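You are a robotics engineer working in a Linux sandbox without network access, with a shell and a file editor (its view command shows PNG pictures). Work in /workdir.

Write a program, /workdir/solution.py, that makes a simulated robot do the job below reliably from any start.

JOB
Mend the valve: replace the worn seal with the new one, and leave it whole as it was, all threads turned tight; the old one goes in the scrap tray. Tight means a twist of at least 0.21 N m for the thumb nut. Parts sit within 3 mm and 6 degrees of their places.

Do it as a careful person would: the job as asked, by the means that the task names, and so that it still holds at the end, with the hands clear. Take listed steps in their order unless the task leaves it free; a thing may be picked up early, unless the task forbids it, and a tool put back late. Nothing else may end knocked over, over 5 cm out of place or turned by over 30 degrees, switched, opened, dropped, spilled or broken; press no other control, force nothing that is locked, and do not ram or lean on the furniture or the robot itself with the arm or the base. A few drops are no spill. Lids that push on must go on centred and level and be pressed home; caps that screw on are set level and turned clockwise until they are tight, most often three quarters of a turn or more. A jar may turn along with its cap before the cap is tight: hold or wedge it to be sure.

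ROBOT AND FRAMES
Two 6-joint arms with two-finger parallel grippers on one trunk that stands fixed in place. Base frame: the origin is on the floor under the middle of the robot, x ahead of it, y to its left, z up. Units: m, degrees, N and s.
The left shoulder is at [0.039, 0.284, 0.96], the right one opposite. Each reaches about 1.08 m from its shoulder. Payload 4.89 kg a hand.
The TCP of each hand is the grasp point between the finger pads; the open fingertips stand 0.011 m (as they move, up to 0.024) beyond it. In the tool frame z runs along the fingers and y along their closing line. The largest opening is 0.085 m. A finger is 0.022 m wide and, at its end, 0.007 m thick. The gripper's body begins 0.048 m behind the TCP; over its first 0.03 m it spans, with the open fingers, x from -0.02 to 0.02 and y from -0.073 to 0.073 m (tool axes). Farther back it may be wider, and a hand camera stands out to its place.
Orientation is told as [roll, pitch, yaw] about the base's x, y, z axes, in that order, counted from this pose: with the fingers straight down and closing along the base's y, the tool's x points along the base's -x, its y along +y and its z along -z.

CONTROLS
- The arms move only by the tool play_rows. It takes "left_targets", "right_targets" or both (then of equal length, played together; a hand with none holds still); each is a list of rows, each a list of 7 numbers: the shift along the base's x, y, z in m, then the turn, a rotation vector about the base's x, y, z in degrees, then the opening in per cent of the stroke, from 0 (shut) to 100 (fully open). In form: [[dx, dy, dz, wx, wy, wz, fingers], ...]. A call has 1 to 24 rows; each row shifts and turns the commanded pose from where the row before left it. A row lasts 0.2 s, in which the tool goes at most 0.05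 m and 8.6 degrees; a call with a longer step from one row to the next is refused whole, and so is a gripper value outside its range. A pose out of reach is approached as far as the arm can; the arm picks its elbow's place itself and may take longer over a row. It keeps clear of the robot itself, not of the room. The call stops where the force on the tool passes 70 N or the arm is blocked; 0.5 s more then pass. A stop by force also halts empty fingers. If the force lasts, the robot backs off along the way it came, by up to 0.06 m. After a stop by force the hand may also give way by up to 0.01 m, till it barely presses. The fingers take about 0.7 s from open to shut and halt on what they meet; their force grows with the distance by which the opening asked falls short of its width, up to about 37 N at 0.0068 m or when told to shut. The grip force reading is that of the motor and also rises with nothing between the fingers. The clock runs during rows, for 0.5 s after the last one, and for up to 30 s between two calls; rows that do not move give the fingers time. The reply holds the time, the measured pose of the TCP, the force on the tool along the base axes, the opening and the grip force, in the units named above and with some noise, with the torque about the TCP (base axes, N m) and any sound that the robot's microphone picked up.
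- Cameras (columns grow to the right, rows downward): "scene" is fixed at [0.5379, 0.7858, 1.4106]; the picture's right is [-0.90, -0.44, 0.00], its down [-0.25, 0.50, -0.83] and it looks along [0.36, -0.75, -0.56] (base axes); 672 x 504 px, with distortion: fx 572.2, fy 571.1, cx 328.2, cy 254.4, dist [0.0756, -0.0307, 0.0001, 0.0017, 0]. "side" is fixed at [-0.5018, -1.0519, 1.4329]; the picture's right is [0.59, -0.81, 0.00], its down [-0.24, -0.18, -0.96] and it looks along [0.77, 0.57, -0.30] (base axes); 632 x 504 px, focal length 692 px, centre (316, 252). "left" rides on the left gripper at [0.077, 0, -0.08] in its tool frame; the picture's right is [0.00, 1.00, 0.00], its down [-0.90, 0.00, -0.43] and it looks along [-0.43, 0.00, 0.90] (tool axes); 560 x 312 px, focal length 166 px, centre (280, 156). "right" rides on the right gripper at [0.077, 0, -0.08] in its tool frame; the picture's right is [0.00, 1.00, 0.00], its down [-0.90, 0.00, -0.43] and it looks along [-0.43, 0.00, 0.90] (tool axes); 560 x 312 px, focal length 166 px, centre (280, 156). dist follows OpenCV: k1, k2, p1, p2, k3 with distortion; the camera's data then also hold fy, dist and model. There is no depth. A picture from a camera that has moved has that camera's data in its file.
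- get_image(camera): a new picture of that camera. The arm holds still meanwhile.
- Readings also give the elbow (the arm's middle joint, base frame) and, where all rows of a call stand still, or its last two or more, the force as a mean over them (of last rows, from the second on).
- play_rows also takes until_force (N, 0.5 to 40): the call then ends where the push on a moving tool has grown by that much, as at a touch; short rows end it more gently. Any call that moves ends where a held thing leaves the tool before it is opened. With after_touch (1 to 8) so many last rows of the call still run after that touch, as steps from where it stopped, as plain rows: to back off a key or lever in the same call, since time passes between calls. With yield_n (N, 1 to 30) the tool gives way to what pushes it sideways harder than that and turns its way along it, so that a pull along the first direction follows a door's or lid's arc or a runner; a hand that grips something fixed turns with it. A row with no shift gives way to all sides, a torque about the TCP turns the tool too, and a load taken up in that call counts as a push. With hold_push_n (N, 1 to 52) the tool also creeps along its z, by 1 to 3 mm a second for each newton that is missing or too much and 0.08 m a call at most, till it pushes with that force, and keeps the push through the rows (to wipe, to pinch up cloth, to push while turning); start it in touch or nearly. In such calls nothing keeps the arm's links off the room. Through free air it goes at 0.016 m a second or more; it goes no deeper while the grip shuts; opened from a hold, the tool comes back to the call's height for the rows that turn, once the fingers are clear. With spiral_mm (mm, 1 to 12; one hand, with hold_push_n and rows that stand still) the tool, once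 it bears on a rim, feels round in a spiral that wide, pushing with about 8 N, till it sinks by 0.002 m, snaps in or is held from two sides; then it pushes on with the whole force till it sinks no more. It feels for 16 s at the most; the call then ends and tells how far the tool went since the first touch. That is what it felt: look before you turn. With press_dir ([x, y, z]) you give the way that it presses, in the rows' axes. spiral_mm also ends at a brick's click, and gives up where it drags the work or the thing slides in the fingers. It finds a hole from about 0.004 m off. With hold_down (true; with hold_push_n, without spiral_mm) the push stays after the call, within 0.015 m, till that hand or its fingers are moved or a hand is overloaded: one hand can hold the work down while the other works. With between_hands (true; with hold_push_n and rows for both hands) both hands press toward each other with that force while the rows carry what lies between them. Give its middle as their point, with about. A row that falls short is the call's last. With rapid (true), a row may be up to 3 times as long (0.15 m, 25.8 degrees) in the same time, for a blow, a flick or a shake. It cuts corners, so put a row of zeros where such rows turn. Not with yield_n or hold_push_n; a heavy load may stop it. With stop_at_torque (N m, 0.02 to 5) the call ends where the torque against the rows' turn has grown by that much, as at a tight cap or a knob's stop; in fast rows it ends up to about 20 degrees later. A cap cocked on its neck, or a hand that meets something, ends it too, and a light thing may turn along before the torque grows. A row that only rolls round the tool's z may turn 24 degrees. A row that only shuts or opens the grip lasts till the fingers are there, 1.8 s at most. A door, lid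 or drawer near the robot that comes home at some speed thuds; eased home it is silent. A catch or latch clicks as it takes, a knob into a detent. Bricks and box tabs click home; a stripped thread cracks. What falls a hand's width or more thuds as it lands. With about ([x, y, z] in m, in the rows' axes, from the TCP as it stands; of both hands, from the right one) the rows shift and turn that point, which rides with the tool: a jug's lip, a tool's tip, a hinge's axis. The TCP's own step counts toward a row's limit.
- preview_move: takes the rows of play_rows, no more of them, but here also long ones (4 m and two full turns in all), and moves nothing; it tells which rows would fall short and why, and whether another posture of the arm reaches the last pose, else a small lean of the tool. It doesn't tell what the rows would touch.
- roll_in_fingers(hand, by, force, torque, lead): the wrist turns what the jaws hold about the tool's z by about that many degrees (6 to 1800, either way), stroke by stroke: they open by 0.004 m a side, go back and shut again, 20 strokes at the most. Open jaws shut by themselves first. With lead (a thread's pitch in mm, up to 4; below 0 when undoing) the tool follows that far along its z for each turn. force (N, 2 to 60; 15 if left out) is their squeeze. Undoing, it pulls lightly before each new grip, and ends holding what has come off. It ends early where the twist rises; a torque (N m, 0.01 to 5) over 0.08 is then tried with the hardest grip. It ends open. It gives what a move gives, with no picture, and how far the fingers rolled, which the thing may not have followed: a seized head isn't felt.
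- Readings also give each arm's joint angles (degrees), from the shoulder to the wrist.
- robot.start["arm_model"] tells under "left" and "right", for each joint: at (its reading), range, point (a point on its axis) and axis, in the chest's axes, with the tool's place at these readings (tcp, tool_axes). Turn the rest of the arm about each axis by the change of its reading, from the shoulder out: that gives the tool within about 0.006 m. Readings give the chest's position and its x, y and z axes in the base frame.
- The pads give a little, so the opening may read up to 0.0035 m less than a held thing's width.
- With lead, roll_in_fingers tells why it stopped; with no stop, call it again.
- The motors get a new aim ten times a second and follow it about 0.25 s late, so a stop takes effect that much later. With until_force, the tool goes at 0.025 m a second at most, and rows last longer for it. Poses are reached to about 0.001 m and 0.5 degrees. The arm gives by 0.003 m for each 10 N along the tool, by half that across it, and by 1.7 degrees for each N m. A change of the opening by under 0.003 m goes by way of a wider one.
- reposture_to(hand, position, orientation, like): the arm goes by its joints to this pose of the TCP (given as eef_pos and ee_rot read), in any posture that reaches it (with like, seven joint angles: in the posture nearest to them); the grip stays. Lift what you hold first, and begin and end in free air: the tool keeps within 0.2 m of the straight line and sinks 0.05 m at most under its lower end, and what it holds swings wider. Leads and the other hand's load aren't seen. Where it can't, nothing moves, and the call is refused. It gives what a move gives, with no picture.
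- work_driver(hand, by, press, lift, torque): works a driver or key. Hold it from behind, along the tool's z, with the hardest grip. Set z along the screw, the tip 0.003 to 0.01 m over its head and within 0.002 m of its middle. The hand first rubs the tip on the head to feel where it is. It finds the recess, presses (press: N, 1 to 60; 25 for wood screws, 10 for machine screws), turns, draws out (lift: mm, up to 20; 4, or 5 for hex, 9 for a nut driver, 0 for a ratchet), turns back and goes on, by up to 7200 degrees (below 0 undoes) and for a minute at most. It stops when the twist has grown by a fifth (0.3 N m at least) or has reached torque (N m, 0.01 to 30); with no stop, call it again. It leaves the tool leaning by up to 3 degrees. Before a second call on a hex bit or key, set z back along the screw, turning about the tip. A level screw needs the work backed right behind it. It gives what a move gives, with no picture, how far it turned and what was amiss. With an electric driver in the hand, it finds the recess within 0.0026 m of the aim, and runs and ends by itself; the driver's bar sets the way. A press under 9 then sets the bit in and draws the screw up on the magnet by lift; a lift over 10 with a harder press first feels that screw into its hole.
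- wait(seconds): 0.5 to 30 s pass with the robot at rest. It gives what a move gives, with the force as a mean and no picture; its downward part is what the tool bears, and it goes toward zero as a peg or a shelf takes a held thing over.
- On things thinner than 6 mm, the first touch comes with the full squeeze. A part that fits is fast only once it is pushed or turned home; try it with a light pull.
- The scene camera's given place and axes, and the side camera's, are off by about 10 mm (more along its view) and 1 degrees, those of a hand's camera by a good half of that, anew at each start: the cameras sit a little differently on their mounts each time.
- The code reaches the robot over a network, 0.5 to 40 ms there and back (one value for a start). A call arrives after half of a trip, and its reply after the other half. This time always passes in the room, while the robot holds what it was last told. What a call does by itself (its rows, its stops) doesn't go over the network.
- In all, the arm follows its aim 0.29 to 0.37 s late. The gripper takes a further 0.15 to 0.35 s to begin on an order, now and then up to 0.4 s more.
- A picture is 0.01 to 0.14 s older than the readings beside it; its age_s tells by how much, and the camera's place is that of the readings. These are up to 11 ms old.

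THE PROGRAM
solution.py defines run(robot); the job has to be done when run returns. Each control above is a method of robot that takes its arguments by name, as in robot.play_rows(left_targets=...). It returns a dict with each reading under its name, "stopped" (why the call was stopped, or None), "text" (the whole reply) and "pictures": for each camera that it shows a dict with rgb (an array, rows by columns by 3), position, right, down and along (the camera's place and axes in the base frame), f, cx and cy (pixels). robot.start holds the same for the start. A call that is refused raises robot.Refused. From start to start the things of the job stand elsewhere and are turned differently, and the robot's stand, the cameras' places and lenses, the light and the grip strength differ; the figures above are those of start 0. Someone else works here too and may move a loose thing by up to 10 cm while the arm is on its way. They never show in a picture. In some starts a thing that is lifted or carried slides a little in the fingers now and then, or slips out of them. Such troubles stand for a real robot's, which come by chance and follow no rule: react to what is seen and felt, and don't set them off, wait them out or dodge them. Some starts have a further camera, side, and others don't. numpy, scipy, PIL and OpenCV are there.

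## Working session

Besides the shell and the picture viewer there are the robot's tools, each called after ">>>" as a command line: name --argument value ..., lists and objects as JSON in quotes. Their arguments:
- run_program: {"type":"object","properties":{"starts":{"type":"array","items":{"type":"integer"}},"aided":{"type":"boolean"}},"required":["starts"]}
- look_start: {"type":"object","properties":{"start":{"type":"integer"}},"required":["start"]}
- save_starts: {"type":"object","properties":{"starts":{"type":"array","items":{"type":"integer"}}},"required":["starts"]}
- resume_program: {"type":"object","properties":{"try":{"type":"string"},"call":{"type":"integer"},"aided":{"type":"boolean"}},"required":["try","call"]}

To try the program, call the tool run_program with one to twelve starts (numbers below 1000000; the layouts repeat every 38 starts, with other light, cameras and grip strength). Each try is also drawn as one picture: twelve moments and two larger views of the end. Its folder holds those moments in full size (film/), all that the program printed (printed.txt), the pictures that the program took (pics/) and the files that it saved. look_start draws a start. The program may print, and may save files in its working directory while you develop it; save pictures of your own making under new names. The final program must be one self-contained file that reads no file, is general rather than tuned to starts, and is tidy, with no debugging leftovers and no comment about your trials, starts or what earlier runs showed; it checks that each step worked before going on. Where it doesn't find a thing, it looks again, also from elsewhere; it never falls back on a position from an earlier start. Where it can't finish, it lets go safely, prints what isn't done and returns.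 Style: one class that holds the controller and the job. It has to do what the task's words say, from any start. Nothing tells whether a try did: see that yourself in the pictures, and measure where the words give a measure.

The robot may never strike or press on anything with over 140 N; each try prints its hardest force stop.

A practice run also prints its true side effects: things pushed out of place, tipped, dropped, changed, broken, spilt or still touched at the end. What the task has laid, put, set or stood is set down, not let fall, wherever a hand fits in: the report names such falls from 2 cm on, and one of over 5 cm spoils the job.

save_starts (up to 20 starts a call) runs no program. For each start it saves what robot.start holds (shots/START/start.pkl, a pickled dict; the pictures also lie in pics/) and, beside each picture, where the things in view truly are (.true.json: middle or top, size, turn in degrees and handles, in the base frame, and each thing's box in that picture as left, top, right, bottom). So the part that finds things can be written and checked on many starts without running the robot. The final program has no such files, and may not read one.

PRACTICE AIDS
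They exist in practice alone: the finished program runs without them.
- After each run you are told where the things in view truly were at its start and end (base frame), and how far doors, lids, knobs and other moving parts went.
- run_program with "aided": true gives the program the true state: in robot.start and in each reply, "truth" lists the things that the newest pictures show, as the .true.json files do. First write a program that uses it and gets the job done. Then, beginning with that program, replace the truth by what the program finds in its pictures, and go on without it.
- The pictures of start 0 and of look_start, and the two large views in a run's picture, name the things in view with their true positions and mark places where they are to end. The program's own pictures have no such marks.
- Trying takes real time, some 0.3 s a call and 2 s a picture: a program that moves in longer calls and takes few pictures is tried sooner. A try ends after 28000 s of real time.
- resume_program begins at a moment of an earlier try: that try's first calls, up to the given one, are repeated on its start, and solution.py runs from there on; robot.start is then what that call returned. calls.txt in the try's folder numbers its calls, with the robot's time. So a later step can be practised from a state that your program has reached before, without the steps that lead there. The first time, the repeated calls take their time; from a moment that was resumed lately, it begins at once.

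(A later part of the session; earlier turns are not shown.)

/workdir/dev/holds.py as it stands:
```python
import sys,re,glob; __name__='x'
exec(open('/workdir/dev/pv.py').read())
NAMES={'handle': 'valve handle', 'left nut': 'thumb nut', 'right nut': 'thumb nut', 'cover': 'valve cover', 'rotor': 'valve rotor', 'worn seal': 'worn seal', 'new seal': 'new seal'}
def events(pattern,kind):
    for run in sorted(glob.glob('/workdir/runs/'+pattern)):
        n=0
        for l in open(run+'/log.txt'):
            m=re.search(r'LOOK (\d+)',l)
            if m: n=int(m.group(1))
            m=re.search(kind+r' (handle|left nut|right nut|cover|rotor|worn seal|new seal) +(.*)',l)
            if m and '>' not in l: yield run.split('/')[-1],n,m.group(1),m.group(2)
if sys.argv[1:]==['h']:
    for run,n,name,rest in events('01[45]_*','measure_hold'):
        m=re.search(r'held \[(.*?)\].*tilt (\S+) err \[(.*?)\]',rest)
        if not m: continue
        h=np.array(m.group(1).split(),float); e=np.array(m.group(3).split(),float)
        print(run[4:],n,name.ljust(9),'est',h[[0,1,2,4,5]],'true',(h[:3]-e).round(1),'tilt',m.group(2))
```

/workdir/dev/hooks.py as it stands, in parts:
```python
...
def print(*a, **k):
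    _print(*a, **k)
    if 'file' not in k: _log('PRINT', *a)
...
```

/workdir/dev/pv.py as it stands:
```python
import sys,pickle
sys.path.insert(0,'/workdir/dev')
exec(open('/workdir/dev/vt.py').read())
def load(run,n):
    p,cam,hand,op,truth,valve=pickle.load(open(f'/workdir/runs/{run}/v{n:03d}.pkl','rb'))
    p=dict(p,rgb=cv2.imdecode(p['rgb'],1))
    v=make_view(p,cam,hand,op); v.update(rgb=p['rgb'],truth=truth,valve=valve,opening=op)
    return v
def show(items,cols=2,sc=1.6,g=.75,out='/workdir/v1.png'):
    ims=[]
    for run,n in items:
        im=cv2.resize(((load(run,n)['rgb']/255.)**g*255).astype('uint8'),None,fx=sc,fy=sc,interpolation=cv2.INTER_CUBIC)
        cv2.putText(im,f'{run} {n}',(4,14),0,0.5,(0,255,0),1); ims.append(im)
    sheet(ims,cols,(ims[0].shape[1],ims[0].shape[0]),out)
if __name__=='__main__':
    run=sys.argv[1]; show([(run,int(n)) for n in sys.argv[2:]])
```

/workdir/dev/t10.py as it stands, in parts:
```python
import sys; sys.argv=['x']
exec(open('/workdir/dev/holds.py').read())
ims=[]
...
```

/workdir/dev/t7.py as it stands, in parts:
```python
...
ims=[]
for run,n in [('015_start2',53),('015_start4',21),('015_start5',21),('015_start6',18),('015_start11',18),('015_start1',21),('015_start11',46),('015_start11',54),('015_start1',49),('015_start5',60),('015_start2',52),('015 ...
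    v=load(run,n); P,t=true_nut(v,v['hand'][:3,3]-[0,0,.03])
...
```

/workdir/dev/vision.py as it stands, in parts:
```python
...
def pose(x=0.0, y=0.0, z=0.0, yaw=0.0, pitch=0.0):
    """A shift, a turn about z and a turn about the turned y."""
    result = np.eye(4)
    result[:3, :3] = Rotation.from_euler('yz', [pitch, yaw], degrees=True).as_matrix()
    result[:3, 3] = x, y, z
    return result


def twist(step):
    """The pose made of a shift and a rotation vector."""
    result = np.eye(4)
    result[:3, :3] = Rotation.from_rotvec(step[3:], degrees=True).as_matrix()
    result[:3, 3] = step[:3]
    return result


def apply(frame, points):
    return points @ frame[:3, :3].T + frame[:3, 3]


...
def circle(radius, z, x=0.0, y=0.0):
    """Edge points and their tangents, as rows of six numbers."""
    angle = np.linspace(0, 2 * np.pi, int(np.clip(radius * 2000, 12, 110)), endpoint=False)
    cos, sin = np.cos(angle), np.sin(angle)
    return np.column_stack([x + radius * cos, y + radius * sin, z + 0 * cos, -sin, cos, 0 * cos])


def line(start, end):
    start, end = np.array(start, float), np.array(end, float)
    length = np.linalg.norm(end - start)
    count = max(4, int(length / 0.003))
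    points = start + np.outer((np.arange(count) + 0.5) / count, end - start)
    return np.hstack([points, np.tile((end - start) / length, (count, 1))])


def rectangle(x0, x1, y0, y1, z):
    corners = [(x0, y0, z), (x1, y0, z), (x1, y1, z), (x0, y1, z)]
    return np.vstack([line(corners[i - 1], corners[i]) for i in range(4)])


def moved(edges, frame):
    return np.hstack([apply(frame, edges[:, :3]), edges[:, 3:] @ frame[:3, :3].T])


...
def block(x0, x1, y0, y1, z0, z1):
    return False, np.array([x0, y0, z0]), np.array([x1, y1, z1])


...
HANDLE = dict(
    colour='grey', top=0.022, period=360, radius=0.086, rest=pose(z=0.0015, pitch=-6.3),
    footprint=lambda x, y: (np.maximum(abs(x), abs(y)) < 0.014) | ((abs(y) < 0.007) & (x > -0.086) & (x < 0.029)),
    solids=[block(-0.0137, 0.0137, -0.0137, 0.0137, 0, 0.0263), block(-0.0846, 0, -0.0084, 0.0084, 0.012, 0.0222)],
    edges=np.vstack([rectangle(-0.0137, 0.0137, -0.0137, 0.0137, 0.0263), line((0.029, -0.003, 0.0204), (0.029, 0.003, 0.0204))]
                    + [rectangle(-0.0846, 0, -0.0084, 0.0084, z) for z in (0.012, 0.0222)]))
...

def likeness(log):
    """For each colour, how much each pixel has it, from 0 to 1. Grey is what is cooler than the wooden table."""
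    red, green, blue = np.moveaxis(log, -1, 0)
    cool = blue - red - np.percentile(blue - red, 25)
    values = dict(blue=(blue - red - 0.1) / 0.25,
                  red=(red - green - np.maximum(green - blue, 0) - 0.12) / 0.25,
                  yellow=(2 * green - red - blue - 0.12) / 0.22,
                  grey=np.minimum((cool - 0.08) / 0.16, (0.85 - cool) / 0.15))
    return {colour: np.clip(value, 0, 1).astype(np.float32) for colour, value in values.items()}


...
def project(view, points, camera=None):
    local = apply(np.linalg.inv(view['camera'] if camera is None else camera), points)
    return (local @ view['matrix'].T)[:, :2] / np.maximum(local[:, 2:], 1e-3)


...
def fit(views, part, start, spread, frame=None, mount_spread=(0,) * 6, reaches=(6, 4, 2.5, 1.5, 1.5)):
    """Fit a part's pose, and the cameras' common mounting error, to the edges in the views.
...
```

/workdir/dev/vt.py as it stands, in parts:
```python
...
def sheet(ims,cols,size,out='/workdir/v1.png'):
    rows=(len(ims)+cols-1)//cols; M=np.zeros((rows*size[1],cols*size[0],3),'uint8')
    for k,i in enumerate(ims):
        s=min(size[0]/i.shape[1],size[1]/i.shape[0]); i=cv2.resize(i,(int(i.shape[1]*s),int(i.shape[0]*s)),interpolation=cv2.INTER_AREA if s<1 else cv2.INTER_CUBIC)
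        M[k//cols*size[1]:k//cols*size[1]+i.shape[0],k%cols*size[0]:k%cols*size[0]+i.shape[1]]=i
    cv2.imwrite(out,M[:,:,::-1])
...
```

View /workdir/v1.png

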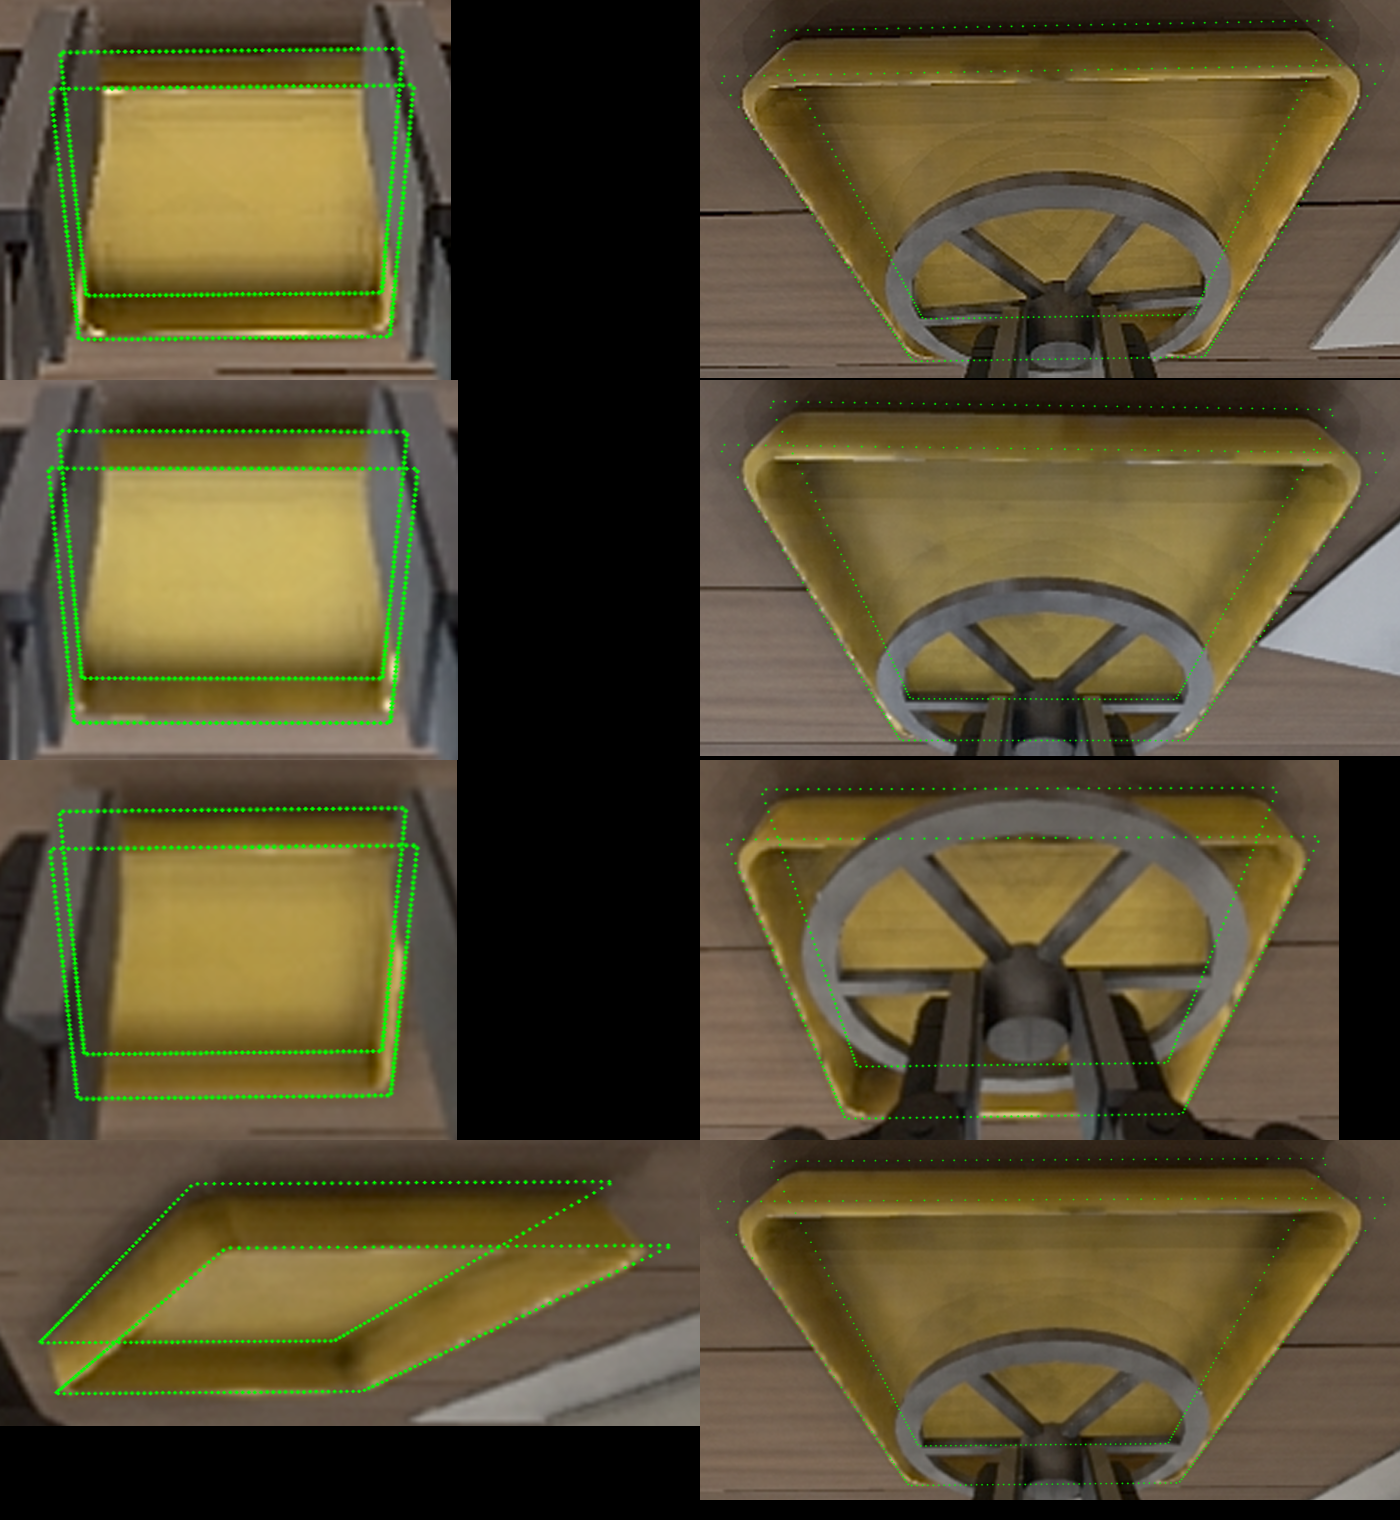

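```bash
cd /workdir && cat > dev/t11.py <<'EOF'
import sys; sys.argv=['x']
exec(open('/workdir/dev/holds.py').read())
ims=[]
for run,k in [('015_start1',31),('015_start11',31),('015_start2',31),('015_start2',34),('015_start32',31),('015_start4',31),('015_start5',31),('015_start5',13),('015_start4',13)]:
    v=load(run,k)
    ims.append(np.hstack([((v['rgb']/255.)**.75*255).astype('uint8')[:,130:430],np.repeat((v['likeness']['yellow']*255).astype('uint8')[:,130:430,None],3,2)]))
sheet(ims,3,(600,312))
EOF
python dev/t11.py
```

```text
(no output)
```

View /workdir/v1.png

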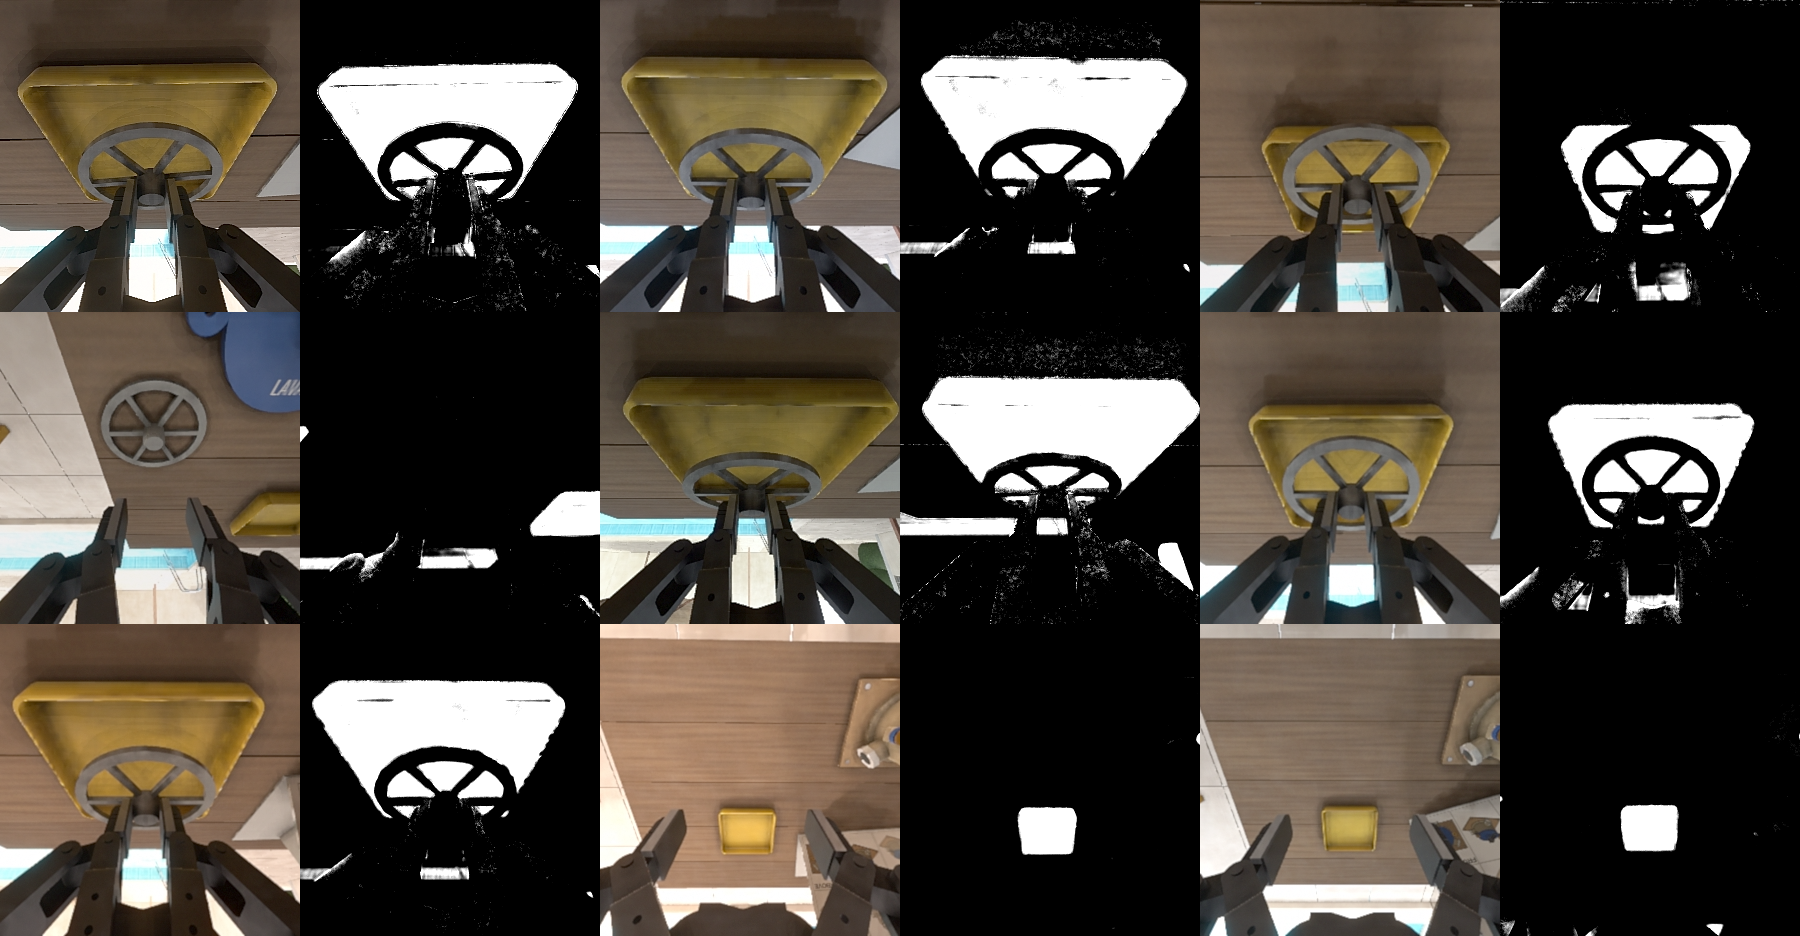

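```bash
cd /workdir && grep -v ' play ' runs/015_start5/log.txt | sed -E 's/  +/ /g' | awk '($1>420&&$1<450)||($1>755&&$1<800)' | cut -c1-170; grep -h "fall short\|out of reach" runs/015_start*/log.txt | grep -v "^ *9[5-9][0-9]\.\|^ *10[0-9][0-9]\." | sed -E 's/  +/ /g' | cut -c1-150 | head
```

```text
 420.1 > pick new seal 
 428.6 LOOK 34
 428.6 recognise [113.7 290.4 -99.2 -0. 0. 22.3] [(0.84, 1.0)]
 428.6 spot new seal [ 113.9 290.5 -100. 0. 0. 22.4] truth [864. 190. 740.] yaw 202 tilt 0 err [ 0.5 0.1 -1.5] [0.82]
 435.3 LOOK 35
 435.3 recognise None [(0.14, 0.12)]
 435.3 PRINT Trouble: the new seal is no longer between the fingers.
 435.3 > recover 
 438.4 > put_in new seal
 438.4 > pick new seal 
 439.8 LOOK 36
 439.8 recognise None [(0.19, 0.14)]
 439.8 recognise [183.5 293. -99.2 0.2 0.3 18.4] [(0.85, 1.0), (0.32, 0.51), (0.22, 0.4), (0.25, 0.39), (0.19, 0.36), (0.0, 0.0)]
 439.8 spot new seal [ 184. 293.1 -100. 0. 0. 18.3] truth [934. 193. 740.] yaw 198 tilt 0 err [ 0.7 -0.4 -1.5] [0.83]
 439.8 reaches NO [934.7 192.6 868.4 0. 0. 18.2]
 444.0 LOOK 37
 444.0 recognise [183.4 293.5 -99.4 -0. 0.1 18.6] [(0.84, 1.0)]
 444.0 spot new seal [ 183.7 293.6 -100. 0. 0. 18.7] truth [934. 193. 740.] yaw 198 tilt 0 err [ 0.3 0. -1.5] [0.82]
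 449.2 LOOK 38
 449.2 recognise [184. 293.2 -99.6 -0.1 0.2 18.1] [(0.73, 1.0)]
 755.3 LOOK 55
 755.3 recognise [ -0.3 -79.6 8.9 -0. -0. 0. ] [(0.76, 0.87)]
 755.3 spot right nut [ -0.4 -79.6 9. 0. 0. 0. ] truth [ 750. -180. 849.] yaw 238 tilt 0 err [-0.2 0. -0.8] [0.76]
 755.3 > fasten left nut
 755.3 > pick left nut 
 760.9 LOOK 56
 760.9 recognise [ 37.3 -185.2 -102. -0. -0.1 -0. ] [(0.53, 0.98)]
 760.9 spot left nut [ 37.3 -185.2 -102. -0. -0.1 0. ] truth [ 786. -286. 740.] yaw 267 tilt 0 err [ 1.5 0.4 -2.8] []
 766.7 LOOK 57
 766.7 recognise None [(0.46, 0.94)]
 766.7 PRINT Trouble: the left nut is no longer between the fingers.
 766.7 > recover 
 770.0 > fasten left nut
 770.0 > pick left nut 
 771.4 LOOK 58
 771.4 recognise [ 37. -185.3 -101.7 -0. -0.2 -0. ] [(0.56, 0.97)]
 771.4 spot left nut [ 37. -185.3 -101.7 -0. -0.2 0. ] truth [ 786. -286. 740.] yaw 267 tilt 0 err [ 1.2 0.4 -2.4] []
 776.4 LOOK 59
 776.4 recognise None [(0.4, 0.97)]
 776.4 PRINT Trouble: the left nut is no longer between the fingers.
 776.4 > recover 
 779.7 > fasten left nut
 779.7 > pick left nut 
 781.0 LOOK 60
 781.0 recognise [ 37. -185.1 -101.2 -0. -0.3 -0. ] [(0.52, 0.97)]
 781.0 spot left nut [ 36.2 -185.1 -100. 0. 0. 0. ] truth [ 786. -286. 740.] yaw 267 tilt 0 err [ 0.3 0.5 -0.8] [0.53]
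 786.8 LOOK 61
 786.8 recognise None [(0.49, 0.94)]
 786.8 PRINT Trouble: the left nut is no longer between the fingers.
 786.8 > recover 
 790.2 > fasten left nut
 790.2 > pick left nut 
 791.5 LOOK 62
 791.5 recognise [ 35.1 -185.6 -99.4 -0. -0.1 -0. ] [(0.61, 0.98)]
 791.5 spot left nut [ 35.2 -185.6 -100. 0. 0. 0. ] truth [ 786. -286. 740.] yaw 267 tilt 0 err [-0.6 0. -0.8] [0.58]
 795.5 LOOK 63
 795.5 recognise [ 35. -185. -98.4 -0. -0.3 0. ] [(0.52, 0.93)]
 798.8 > insert left nut 
 38.2 play 15 l [-14.1 33.9 307.6 -0.1 -0.1 0. ] F[0.3, 0.7, -0.6] T[0.0, 0.0, 0.03] op 85.1/0 ['left hand out of reach, approached as far as the arm 
 39.1 play 1 l [-13.3 31.7 307.3 -0.2 -0.3 0. ] F[0.3, 0.5, -0.2] T[-0.01, 0.02, -0.03] op 85.1/0 ['left hand out of reach, approached as far as the a
 41.0 play 13 l [ -1.2 2.8 310. -0.1 -0.2 0.3] F[-0.6, -0.3, 0.3] T[0.0, -0.01, -0.01] op 85.2/0 ['left hand out of reach, approached as far as the ar
 452.6 play 12 l [112. 376.4 309.9 0.1 0.2 10.5] F[-0.5, 0.0, 0.1] T[0.0, 0.01, -0.03] op 42.0/0 ['left hand out of reach, approached as far as the ar
 453.4 play 3 l [113.1 375.9 309.5 -0. 0.1 10.9] F[0.3, 0.5, -0.7] T[-0.02, 0.0, -0.01] op 42.0/0 ['left hand out of reach, approached as far as the a
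 12.4 play 10 r [ 809.4 -3.7 1052.9 0.1 -0.3 0. ] F[-0.5, 0.0, -0.6] T[-0.03, 0.02, 0.04] op 85.6/0 ['right hand out of reach, approached as far as th
 14.9 play 2 r [ 7.8 -45.4 205.4 0.1 -0.3 -0.1] F[-0.4, -0.3, -0.7] T[-0.03, 0.02, 0.01] op 85.6/0 ['right hand out of reach, approached as far as the
 15.7 play 2 r [ 6. -40.1 205.1 0.2 -0.5 -0.1] F[-1.2, 0.2, -0.5] T[-0.01, 0.0, -0.03] op 85.6/0 ['right hand out of reach, approached as far as the a
 16.5 play 2 r [ 3.1 -31.2 202.8 0.4 -0.7 -0.1] F[-0.5, 1.0, 0.6] T[-0.05, -0.03, 0.0] op 85.6/0 ['right hand out of reach, approached as far as the a
 21.6 play 11 r [ 17.2 -1.2 123.6 -0.1 -0.3 54.5] F[-0.3, -0.3, -0.3] T[0.0, 0.0, -0.01] op 85.6/0 ['right hand out of reach, approached as far as the
```

```bash
cd /workdir
python - <<'EOF'
import sys; sys.argv=['x']; __name__='x'
exec(open('/workdir/dev/pv.py').read())
a=cv2.imread('/workdir/start0/pics/000_side.png')[:,:,::-1]; b=cv2.imread('/workdir/start0/pics/000_scene.png')[:,:,::-1]
f=cv2.imread('/workdir/runs/015_start4/film/04_%s'%[x for x in __import__('os').listdir('/workdir/runs/015_start4/film') if x.startswith('04_')][0][3:])[:,:,::-1]
print(f.shape)
g=lambda im:((im/255.)**.7*255).astype('uint8')
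sheet([g(f),g(b),g(load('015_start2',55)['rgb'][20:220,170:400]),g(load('015_start2',54)['rgb'][20:250,150:420])],2,(900,680))
EOF
```

```text
(400, 640, 3)
```

View /workdir/v1.png

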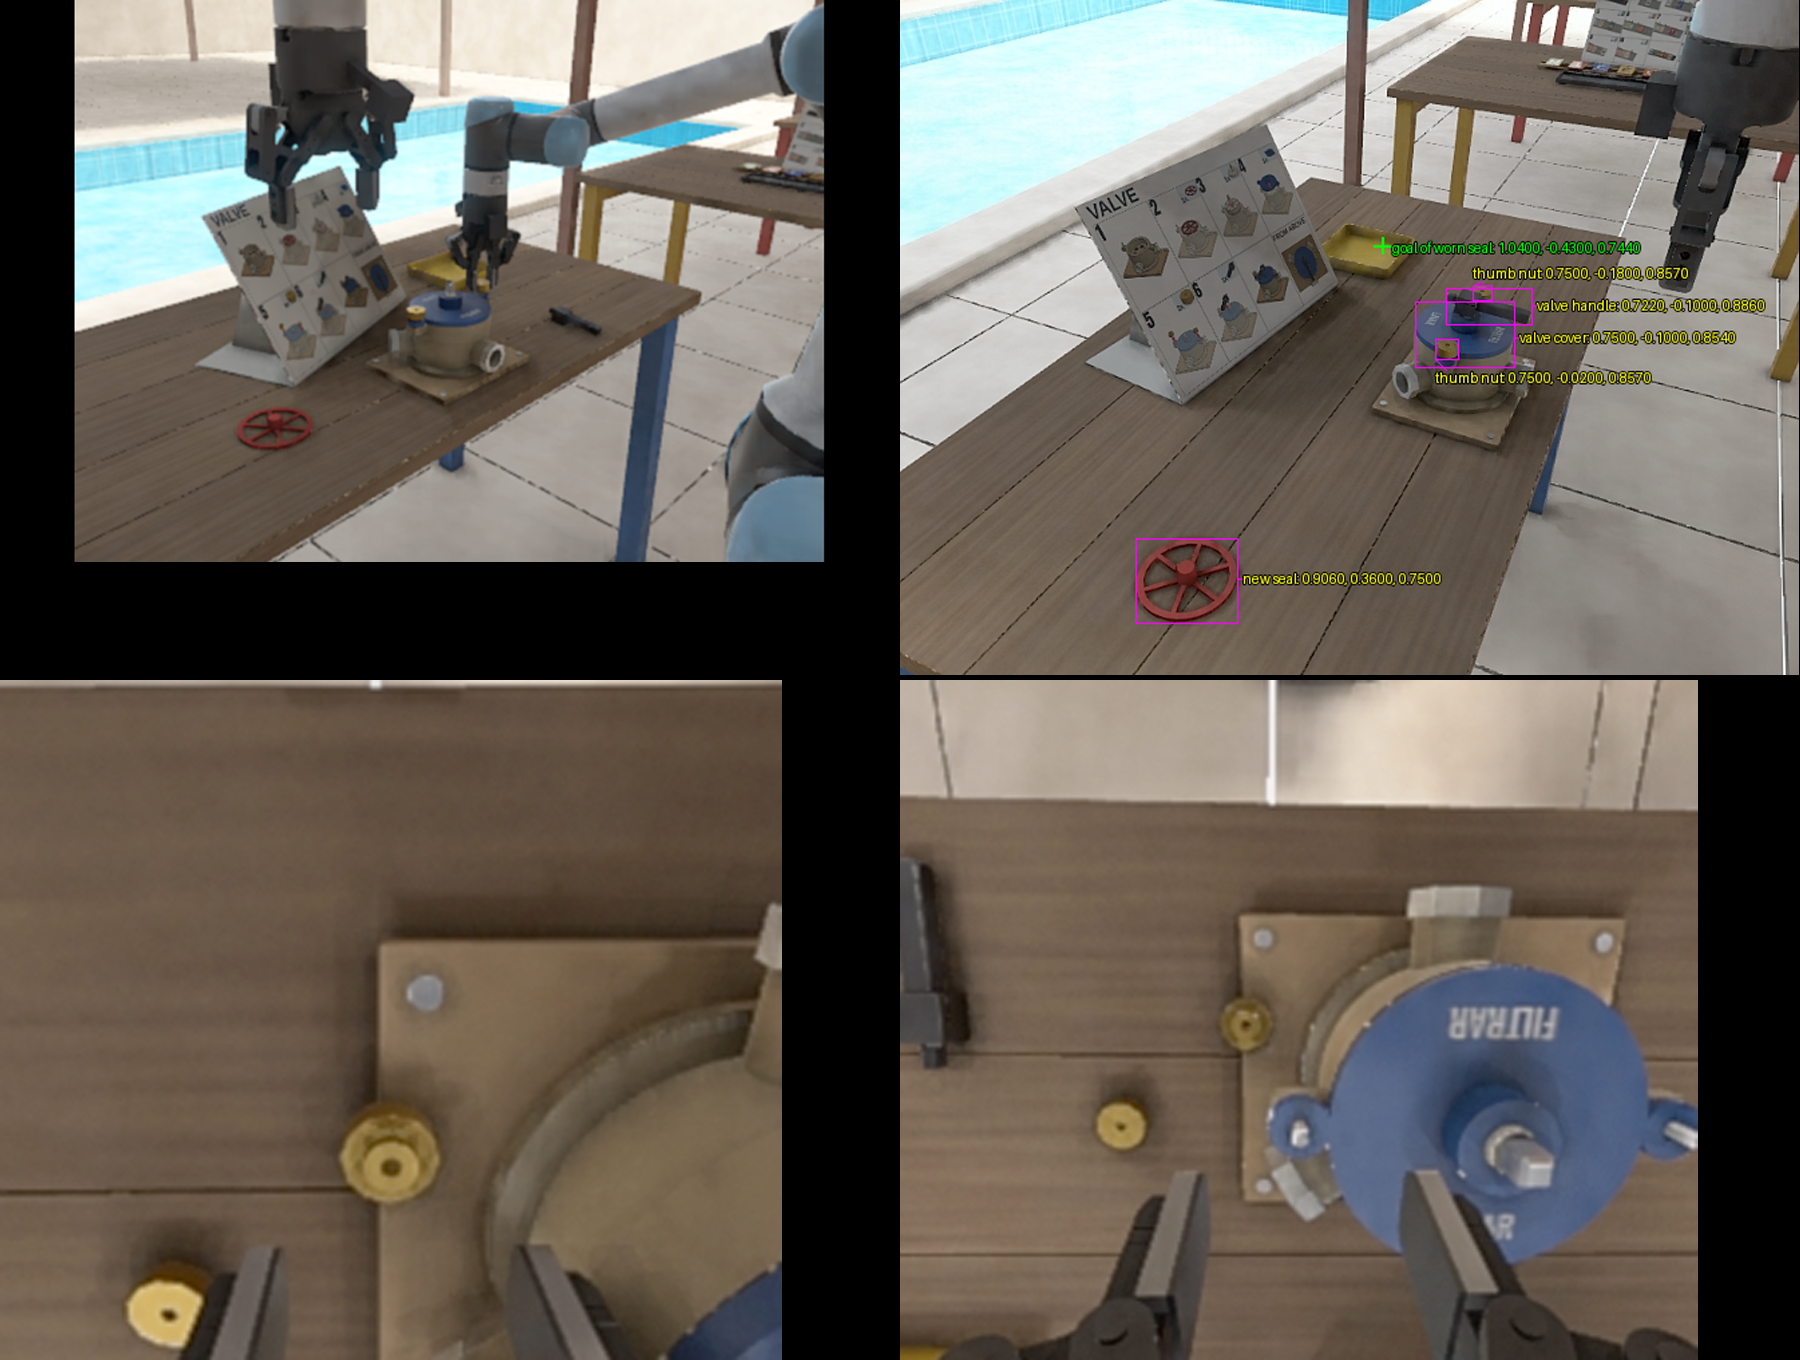

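```bash
cd /workdir && python - <<'EOF'
import pickle,json,glob,numpy as np
s=pickle.load(open('shots/0/start.pkl','rb'))
am=s['arm_model']['right']
for k,v in am.items():
    if k=='joints':
        for j in v: print(j)
    else: print(k,v)
R=[]
for n in range(38):
    T={}
    for f in glob.glob(f'shots/{n}/pics/*.true.json'):
        for t in json.load(open(f))['things']:
            if 'centre' in t: T[t['name']]=t
    V=np.array(T['valve cover']['centre'][:2])
    if 'new seal' in T: R.append([*V,*(np.array(T['new seal']['centre'][:2])-V)])
R=np.array(R); print(R.min(0),R.max(0)); print(sorted(map(tuple,R[:,2:].round(2).tolist()))); 
import collections; print(collections.Counter(map(tuple,R[:,:2].round(2).tolist())))
print([ (n,*R[n,:2].round(2).tolist()) for n in range(len(R))])
EOF
grep calibrate runs/015_start{3,6,32,5}/log.txt | sed -E 's/  +/ /g' | cut -c1-150
```

```text
at [7.21, -2.57, 0.0, 90.67, 88.1, 90.0, 7.23]
range [[-170.0, 170.0], [-95.0, 112.0], [0.0, 0.0], [2.0, 164.0], [-66.0, 273.0], [-170.0, 170.0], [-175.0, 175.0]]
point [[0.06, -0.42, 0.0], [0.0427, -0.2831, 0.0], [0.0427, -0.2831, 0.0], [0.0402, -0.4154, 0.4246], [0.4289, -0.3663, 0.4376], [0.413, -0.2403, 0.4376], [0.5122, -0.2278, 0.3376]]
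axis [[0.0, 0.0, 1.0], [-0.1254, 0.9921, 0.0], [0.0, 0.0, 0.0], [-0.1254, 0.9921, 0.0], [0.1254, -0.9921, 0.0], [-0.9921, -0.1254, 0.0], [-0.0001, 0.0, -1.0]]
slides [False, False, False, False, False, False, False]
tcp [0.5122, -0.2278, 0.1955]
tool_axes [[-1.0, 0.0004, 0.0001], [0.0004, 1.0, 0.0], [-0.0001, 0.0, -1.0]]
[ 0.75  -0.1   -0.054  0.133] [0.8   0.1   0.226 0.479]
[(-0.05, 0.22), (-0.04, 0.22), (-0.04, 0.22), (-0.04, 0.28), (-0.03, 0.23), (-0.02, 0.24), (-0.02, 0.36), (0.02, 0.26), (0.04, 0.33), (0.05, 0.22), (0.05, 0.24), (0.05, 0.26), (0.05, 0.26), (0.05, 0.28), (0.06, 0.25), (0.06, 0.3), (0.07, 0.19), (0.07, 0.36), (0.07, 0.38), (0.08, 0.28), (0.09, 0.25), (0.09, 0.28), (0.09, 0.48), (0.1, 0.18), (0.1, 0.24), (0.1, 0.24), (0.1, 0.36), (0.11, 0.29), (0.12, 0.21), (0.14, 0.13), (0.15, 0.18), (0.16, 0.41), (0.16, 0.46), (0.17, 0.4), (0.2, 0.26), (0.2, 0.36), (0.21, 0.34), (0.23, 0.39)]
Counter({(0.75, 0.0): 12, (0.75, -0.1): 5, (0.75, -0.05): 5, (0.75, 0.1): 5, (0.8, -0.05): 3, (0.8, 0.05): 2, (0.8, 0.1): 2, (0.8, -0.1): 2, (0.75, 0.05): 1, (0.8, 0.0): 1})
[(0, 0.75, -0.1), (1, 0.75, -0.05), (2, 0.75, 0.0), (3, 0.8, 0.05), (4, 0.75, 0.0), (5, 0.75, -0.1), (6, 0.8, 0.1), (7, 0.8, 0.1), (8, 0.75, -0.05), (9, 0.75, 0.0), (10, 0.75, 0.1), (11, 0.75, 0.0), (12, 0.75, 0.1), (13, 0.75, 0.1), (14, 0.8, 0.05), (15, 0.75, 0.0), (16, 0.75, 0.0), (17, 0.75, -0.05), (18, 0.8, -0.05), (19, 0.8, -0.05), (20, 0.75, 0.0), (21, 0.75, -0.05), (22, 0.75, 0.05), (23, 0.75, 0.1), (24, 0.75, -0.05), (25, 0.75, 0.0), (26, 0.8, 0.0), (27, 0.75, -0.1), (28, 0.75, 0.1), (29, 0.8, -0.05), (30, 0.75, -0.1), (31, 0.75, 0.0), (32, 0.8, -0.1), (33, 0.75, 0.0), (34, 0.75, -0.1), (35, 0.75, 0.0), (36, 0.8, -0.1), (37, 0.75, 0.0)]
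runs/015_start3/log.txt: 31.1 calibrate [800.1 49.7 839.2 0. 0. 0.1] mount [-78. 0.2 70.9 112.9 112.9 26.3] [0.81]
runs/015_start3/log.txt: 57.3 calibrate [800.4 49.7 839.4 0. 0. -0.1] mount [-70.8 -3.5 79.3 113.6 112.9 25.5] [0.75]
runs/015_start6/log.txt: 28.9 calibrate [800.3 98.8 841.8 0. 0. 0.1] mount [-84. -12.1 75.4 112.8 113.1 25.6] [0.85]
runs/015_start6/log.txt: 54.7 calibrate [800.1 99.9 840.1 0. 0. -0.1] mount [-77.5 -2.1 84.7 113. 113.8 25.5] [0.87]
runs/015_start32/log.txt: 29.0 calibrate [ 800.1 -100.5 839.9 0. 0. 0.2] mount [-81.6 -2.5 83.5 113.4 113.8 25.8] [0.87]
runs/015_start32/log.txt: 53.0 calibrate [800.5 -99.7 840.2 0. 0. 0.3] mount [-70.6 -2.3 75.5 113. 113. 24.8] [0.9]
runs/015_start5/log.txt: 31.6 calibrate [ 750.1 -100.3 839.2 0. 0. 0. ] mount [-75.5 2.8 83.6 113.1 113.7 25.5] [0.77]
runs/015_start5/log.txt: 57.6 calibrate [ 750.2 -100.3 838.5 0. 0. -0.1] mount [-73.3 -3.7 68.8 113.6 113.2 25.2] [0.75]
```

```bash
cd /workdir
cat > dev/t12.py <<'EOF'
import sys; sys.argv=['x']
exec(open('/workdir/dev/holds.py').read())
def over(v,pts,sc=4,box=None,col=(0,255,0)):
    im=cv2.resize(((v['rgb']/255.)**.6*255).astype('uint8'),None,fx=sc,fy=sc,interpolation=cv2.INTER_CUBIC)
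    px=project(v,pts)
    for a in px: cv2.circle(im,tuple(np.round(((a+.5)*sc-.5)*4).astype(int).tolist()),4,col,-1,cv2.LINE_AA,2)
    lo=np.maximum(px.min(0)-10,0).astype(int)*sc; hi=(px.max(0)+10).astype(int)*sc
    return im[lo[1]:hi[1],lo[0]:hi[0]]
if __name__=='x':
    E=[rectangle(-.11,.11,-.11,.11,-.088),circle(.07,0),circle(.055,0),circle(.08,-.08)]
    for a in (180,60,-60): E.append(moved(moved(circle(.025,0),pose(.115,0,-.055,0,90)),pose(yaw=a)))
    E=np.vstack(E)[:,:3]
    ims=[]
    for run,n in [('015_start2',54),('015_start2',29),('015_start1',59),('015_start2',30)]:
        v=load(run,n); ims.append(over(v,apply(v['valve'],E)))
    for run,n in [('015_start1',61),('015_start1',62),('015_start1',58),('015_start1',70)]:
        v=load(run,n); ims.append(cv2.resize(((v['rgb']/255.)**.6*255).astype('uint8')[0:250,170:390],None,fx=3,fy=3,interpolation=cv2.INTER_CUBIC))
    sheet(ims,4,(480,560))
EOF
python dev/t12.py
```

```text
(no output)
```

View /workdir/v1.png

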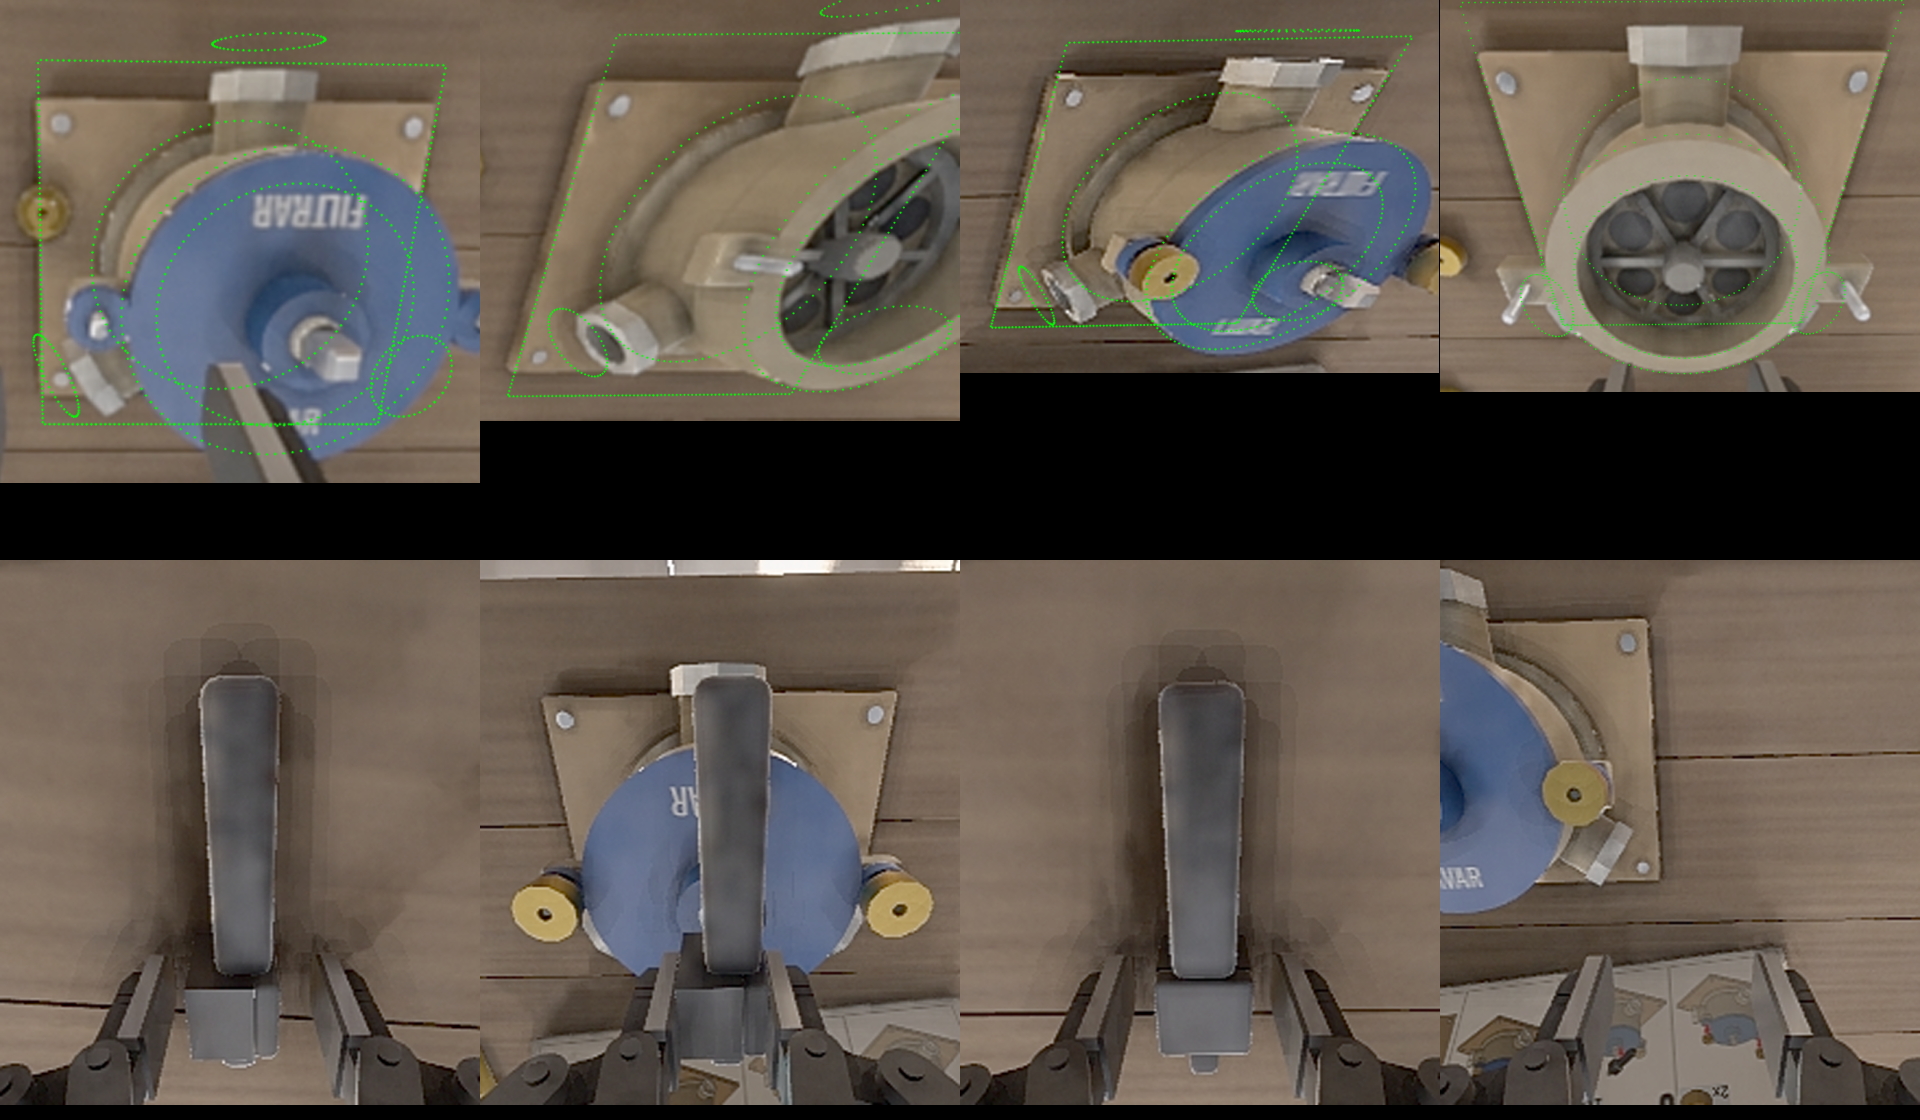

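```bash
cd /workdir && cat > dev/t13.py <<'EOF'
import sys; sys.argv=['x']
exec(open('/workdir/dev/holds.py').read())
def box(x0,x1,y0,y1,z0,z1):
    return np.vstack([rectangle(x0,x1,y0,y1,z) for z in (z0,z1)]+[line((x,y,z0),(x,y,z1)) for x in (x0,x1) for y in (y0,y1)])
def model(a,H,w,z0,z1,L,px,pw,p0,p1):
    B=[(-a,a,-a,a,0,H),(-L,0,-w,w,z0,z1),(0,px,-pw,pw,p0,p1)]
    return dict(HANDLE,solids=[block(*b) for b in B],edges=np.vstack([box(*b) for b in B]+[rectangle(-.006,.006,-.006,.006,0)]))
def roll(a): return twist(np.array([0,0,0,a,0,0.]))
data=[]
for kind in ('measure_hold','spot'):
  for run,n,name,rest in events('015_*',kind):
    if name!='handle' or 'truth' not in rest: continue
    v=load(run,n); t=[t for t in v['truth'] if t['name']=='valve handle'][0]
    if t['tilt']>12: continue
    P=pose(*t['centre'],t['yaw']+90,-t['tilt'])@pose(.0285,0,-.013)
    if np.linalg.norm((P-v['hand'])[:2,3])>.02: continue
    data.append((kind[0],run,n,v,P))
side=[]
for n in (60,61,62,63,65,66):
    v=load('015_start1',n); t=[t for t in v['truth'] if t['name']=='valve handle'][0]
    side.append(('x','015_start1',n,v,pose(*t['centre'],{60:5.5,61:5.5,62:0,63:0,65:-2,66:-2}[n],-4)@roll(-90)@pose(.0285,0,-.013)))
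if __name__=='x':
  print(len(data)); print(t)
  use=data[::3]+side
  def cost(p,show=False):
    M=model(*p); R=[]
    for k,run,n,v,P in use:
        pl,_,s=fit([v],M,P,(.002,.002,.002,2,2,2),reaches=(4,2.5,1.5)); R.append([k=='x',s,*(pl-P)[:3,3]*1000])
    R=np.array(R); a,b=R[R[:,0]==0],R[R[:,0]==1]
    if show: print(np.round(np.array(p)*1000,1),'up',a.mean(0)[1:],'side',b.mean(0)[1:],flush=True)
    return a[:,1].mean()+.5*b[:,1].mean()-.02*np.sqrt((a[:,2:]**2).sum(1).mean())
  p=np.array([.0137,.0263,.0084,.009,.0225,.0846,.029,.0035,.012,.0204]); best=cost(p,1)
  for step in (.001,.0005,.0003):
    for i in range(len(p)):
        for sg in (1,-1):
            moved_=False
            while True:
                q=p.copy(); q[i]+=sg*step; c=cost(q)
                if c<=best: break
                p,best,moved_=q,c,True
            if moved_: break
    cost(p,1)
EOF
time python dev/t13.py
```

```text
37
{'name': 'valve handle', 'centre': [0.695, -0.341, 0.753], 'size': [0.028, 0.115, 0.026], 'yaw': 179.0, 'tilt': 90, 'foot_top_z': [0.735, 0.771]}
[13.7 26.3  8.4  9.  22.5 84.6 29.   3.5 12.  20.4] up [ 0.71 -0.64 -0.09 -0.5 ] side [ 0.64 -0.77 -0.07 -0.27]
[13.7 25.3  8.4  8.  23.5 84.6 27.   4.5 11.  21.4] up [ 0.73 -0.52 -0.02  0.1 ] side [ 0.75 -0.9   0.24 -0.17]
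[13.7 25.3  7.9  7.5 23.5 84.6 27.5  4.  11.5 20.9] up [ 0.77 -0.76 -0.17  0.02] side [ 0.76 -0.92  0.36 -0.09]
[13.7 25.3  7.9  7.5 23.5 84.6 27.8  4.  11.8 20.9] up [ 0.76 -0.81 -0.17 -0.05] side [ 0.76 -0.93  0.32 -0.2 ]
real	0m14.948s
user	0m14.848s
sys	0m0.257s
```

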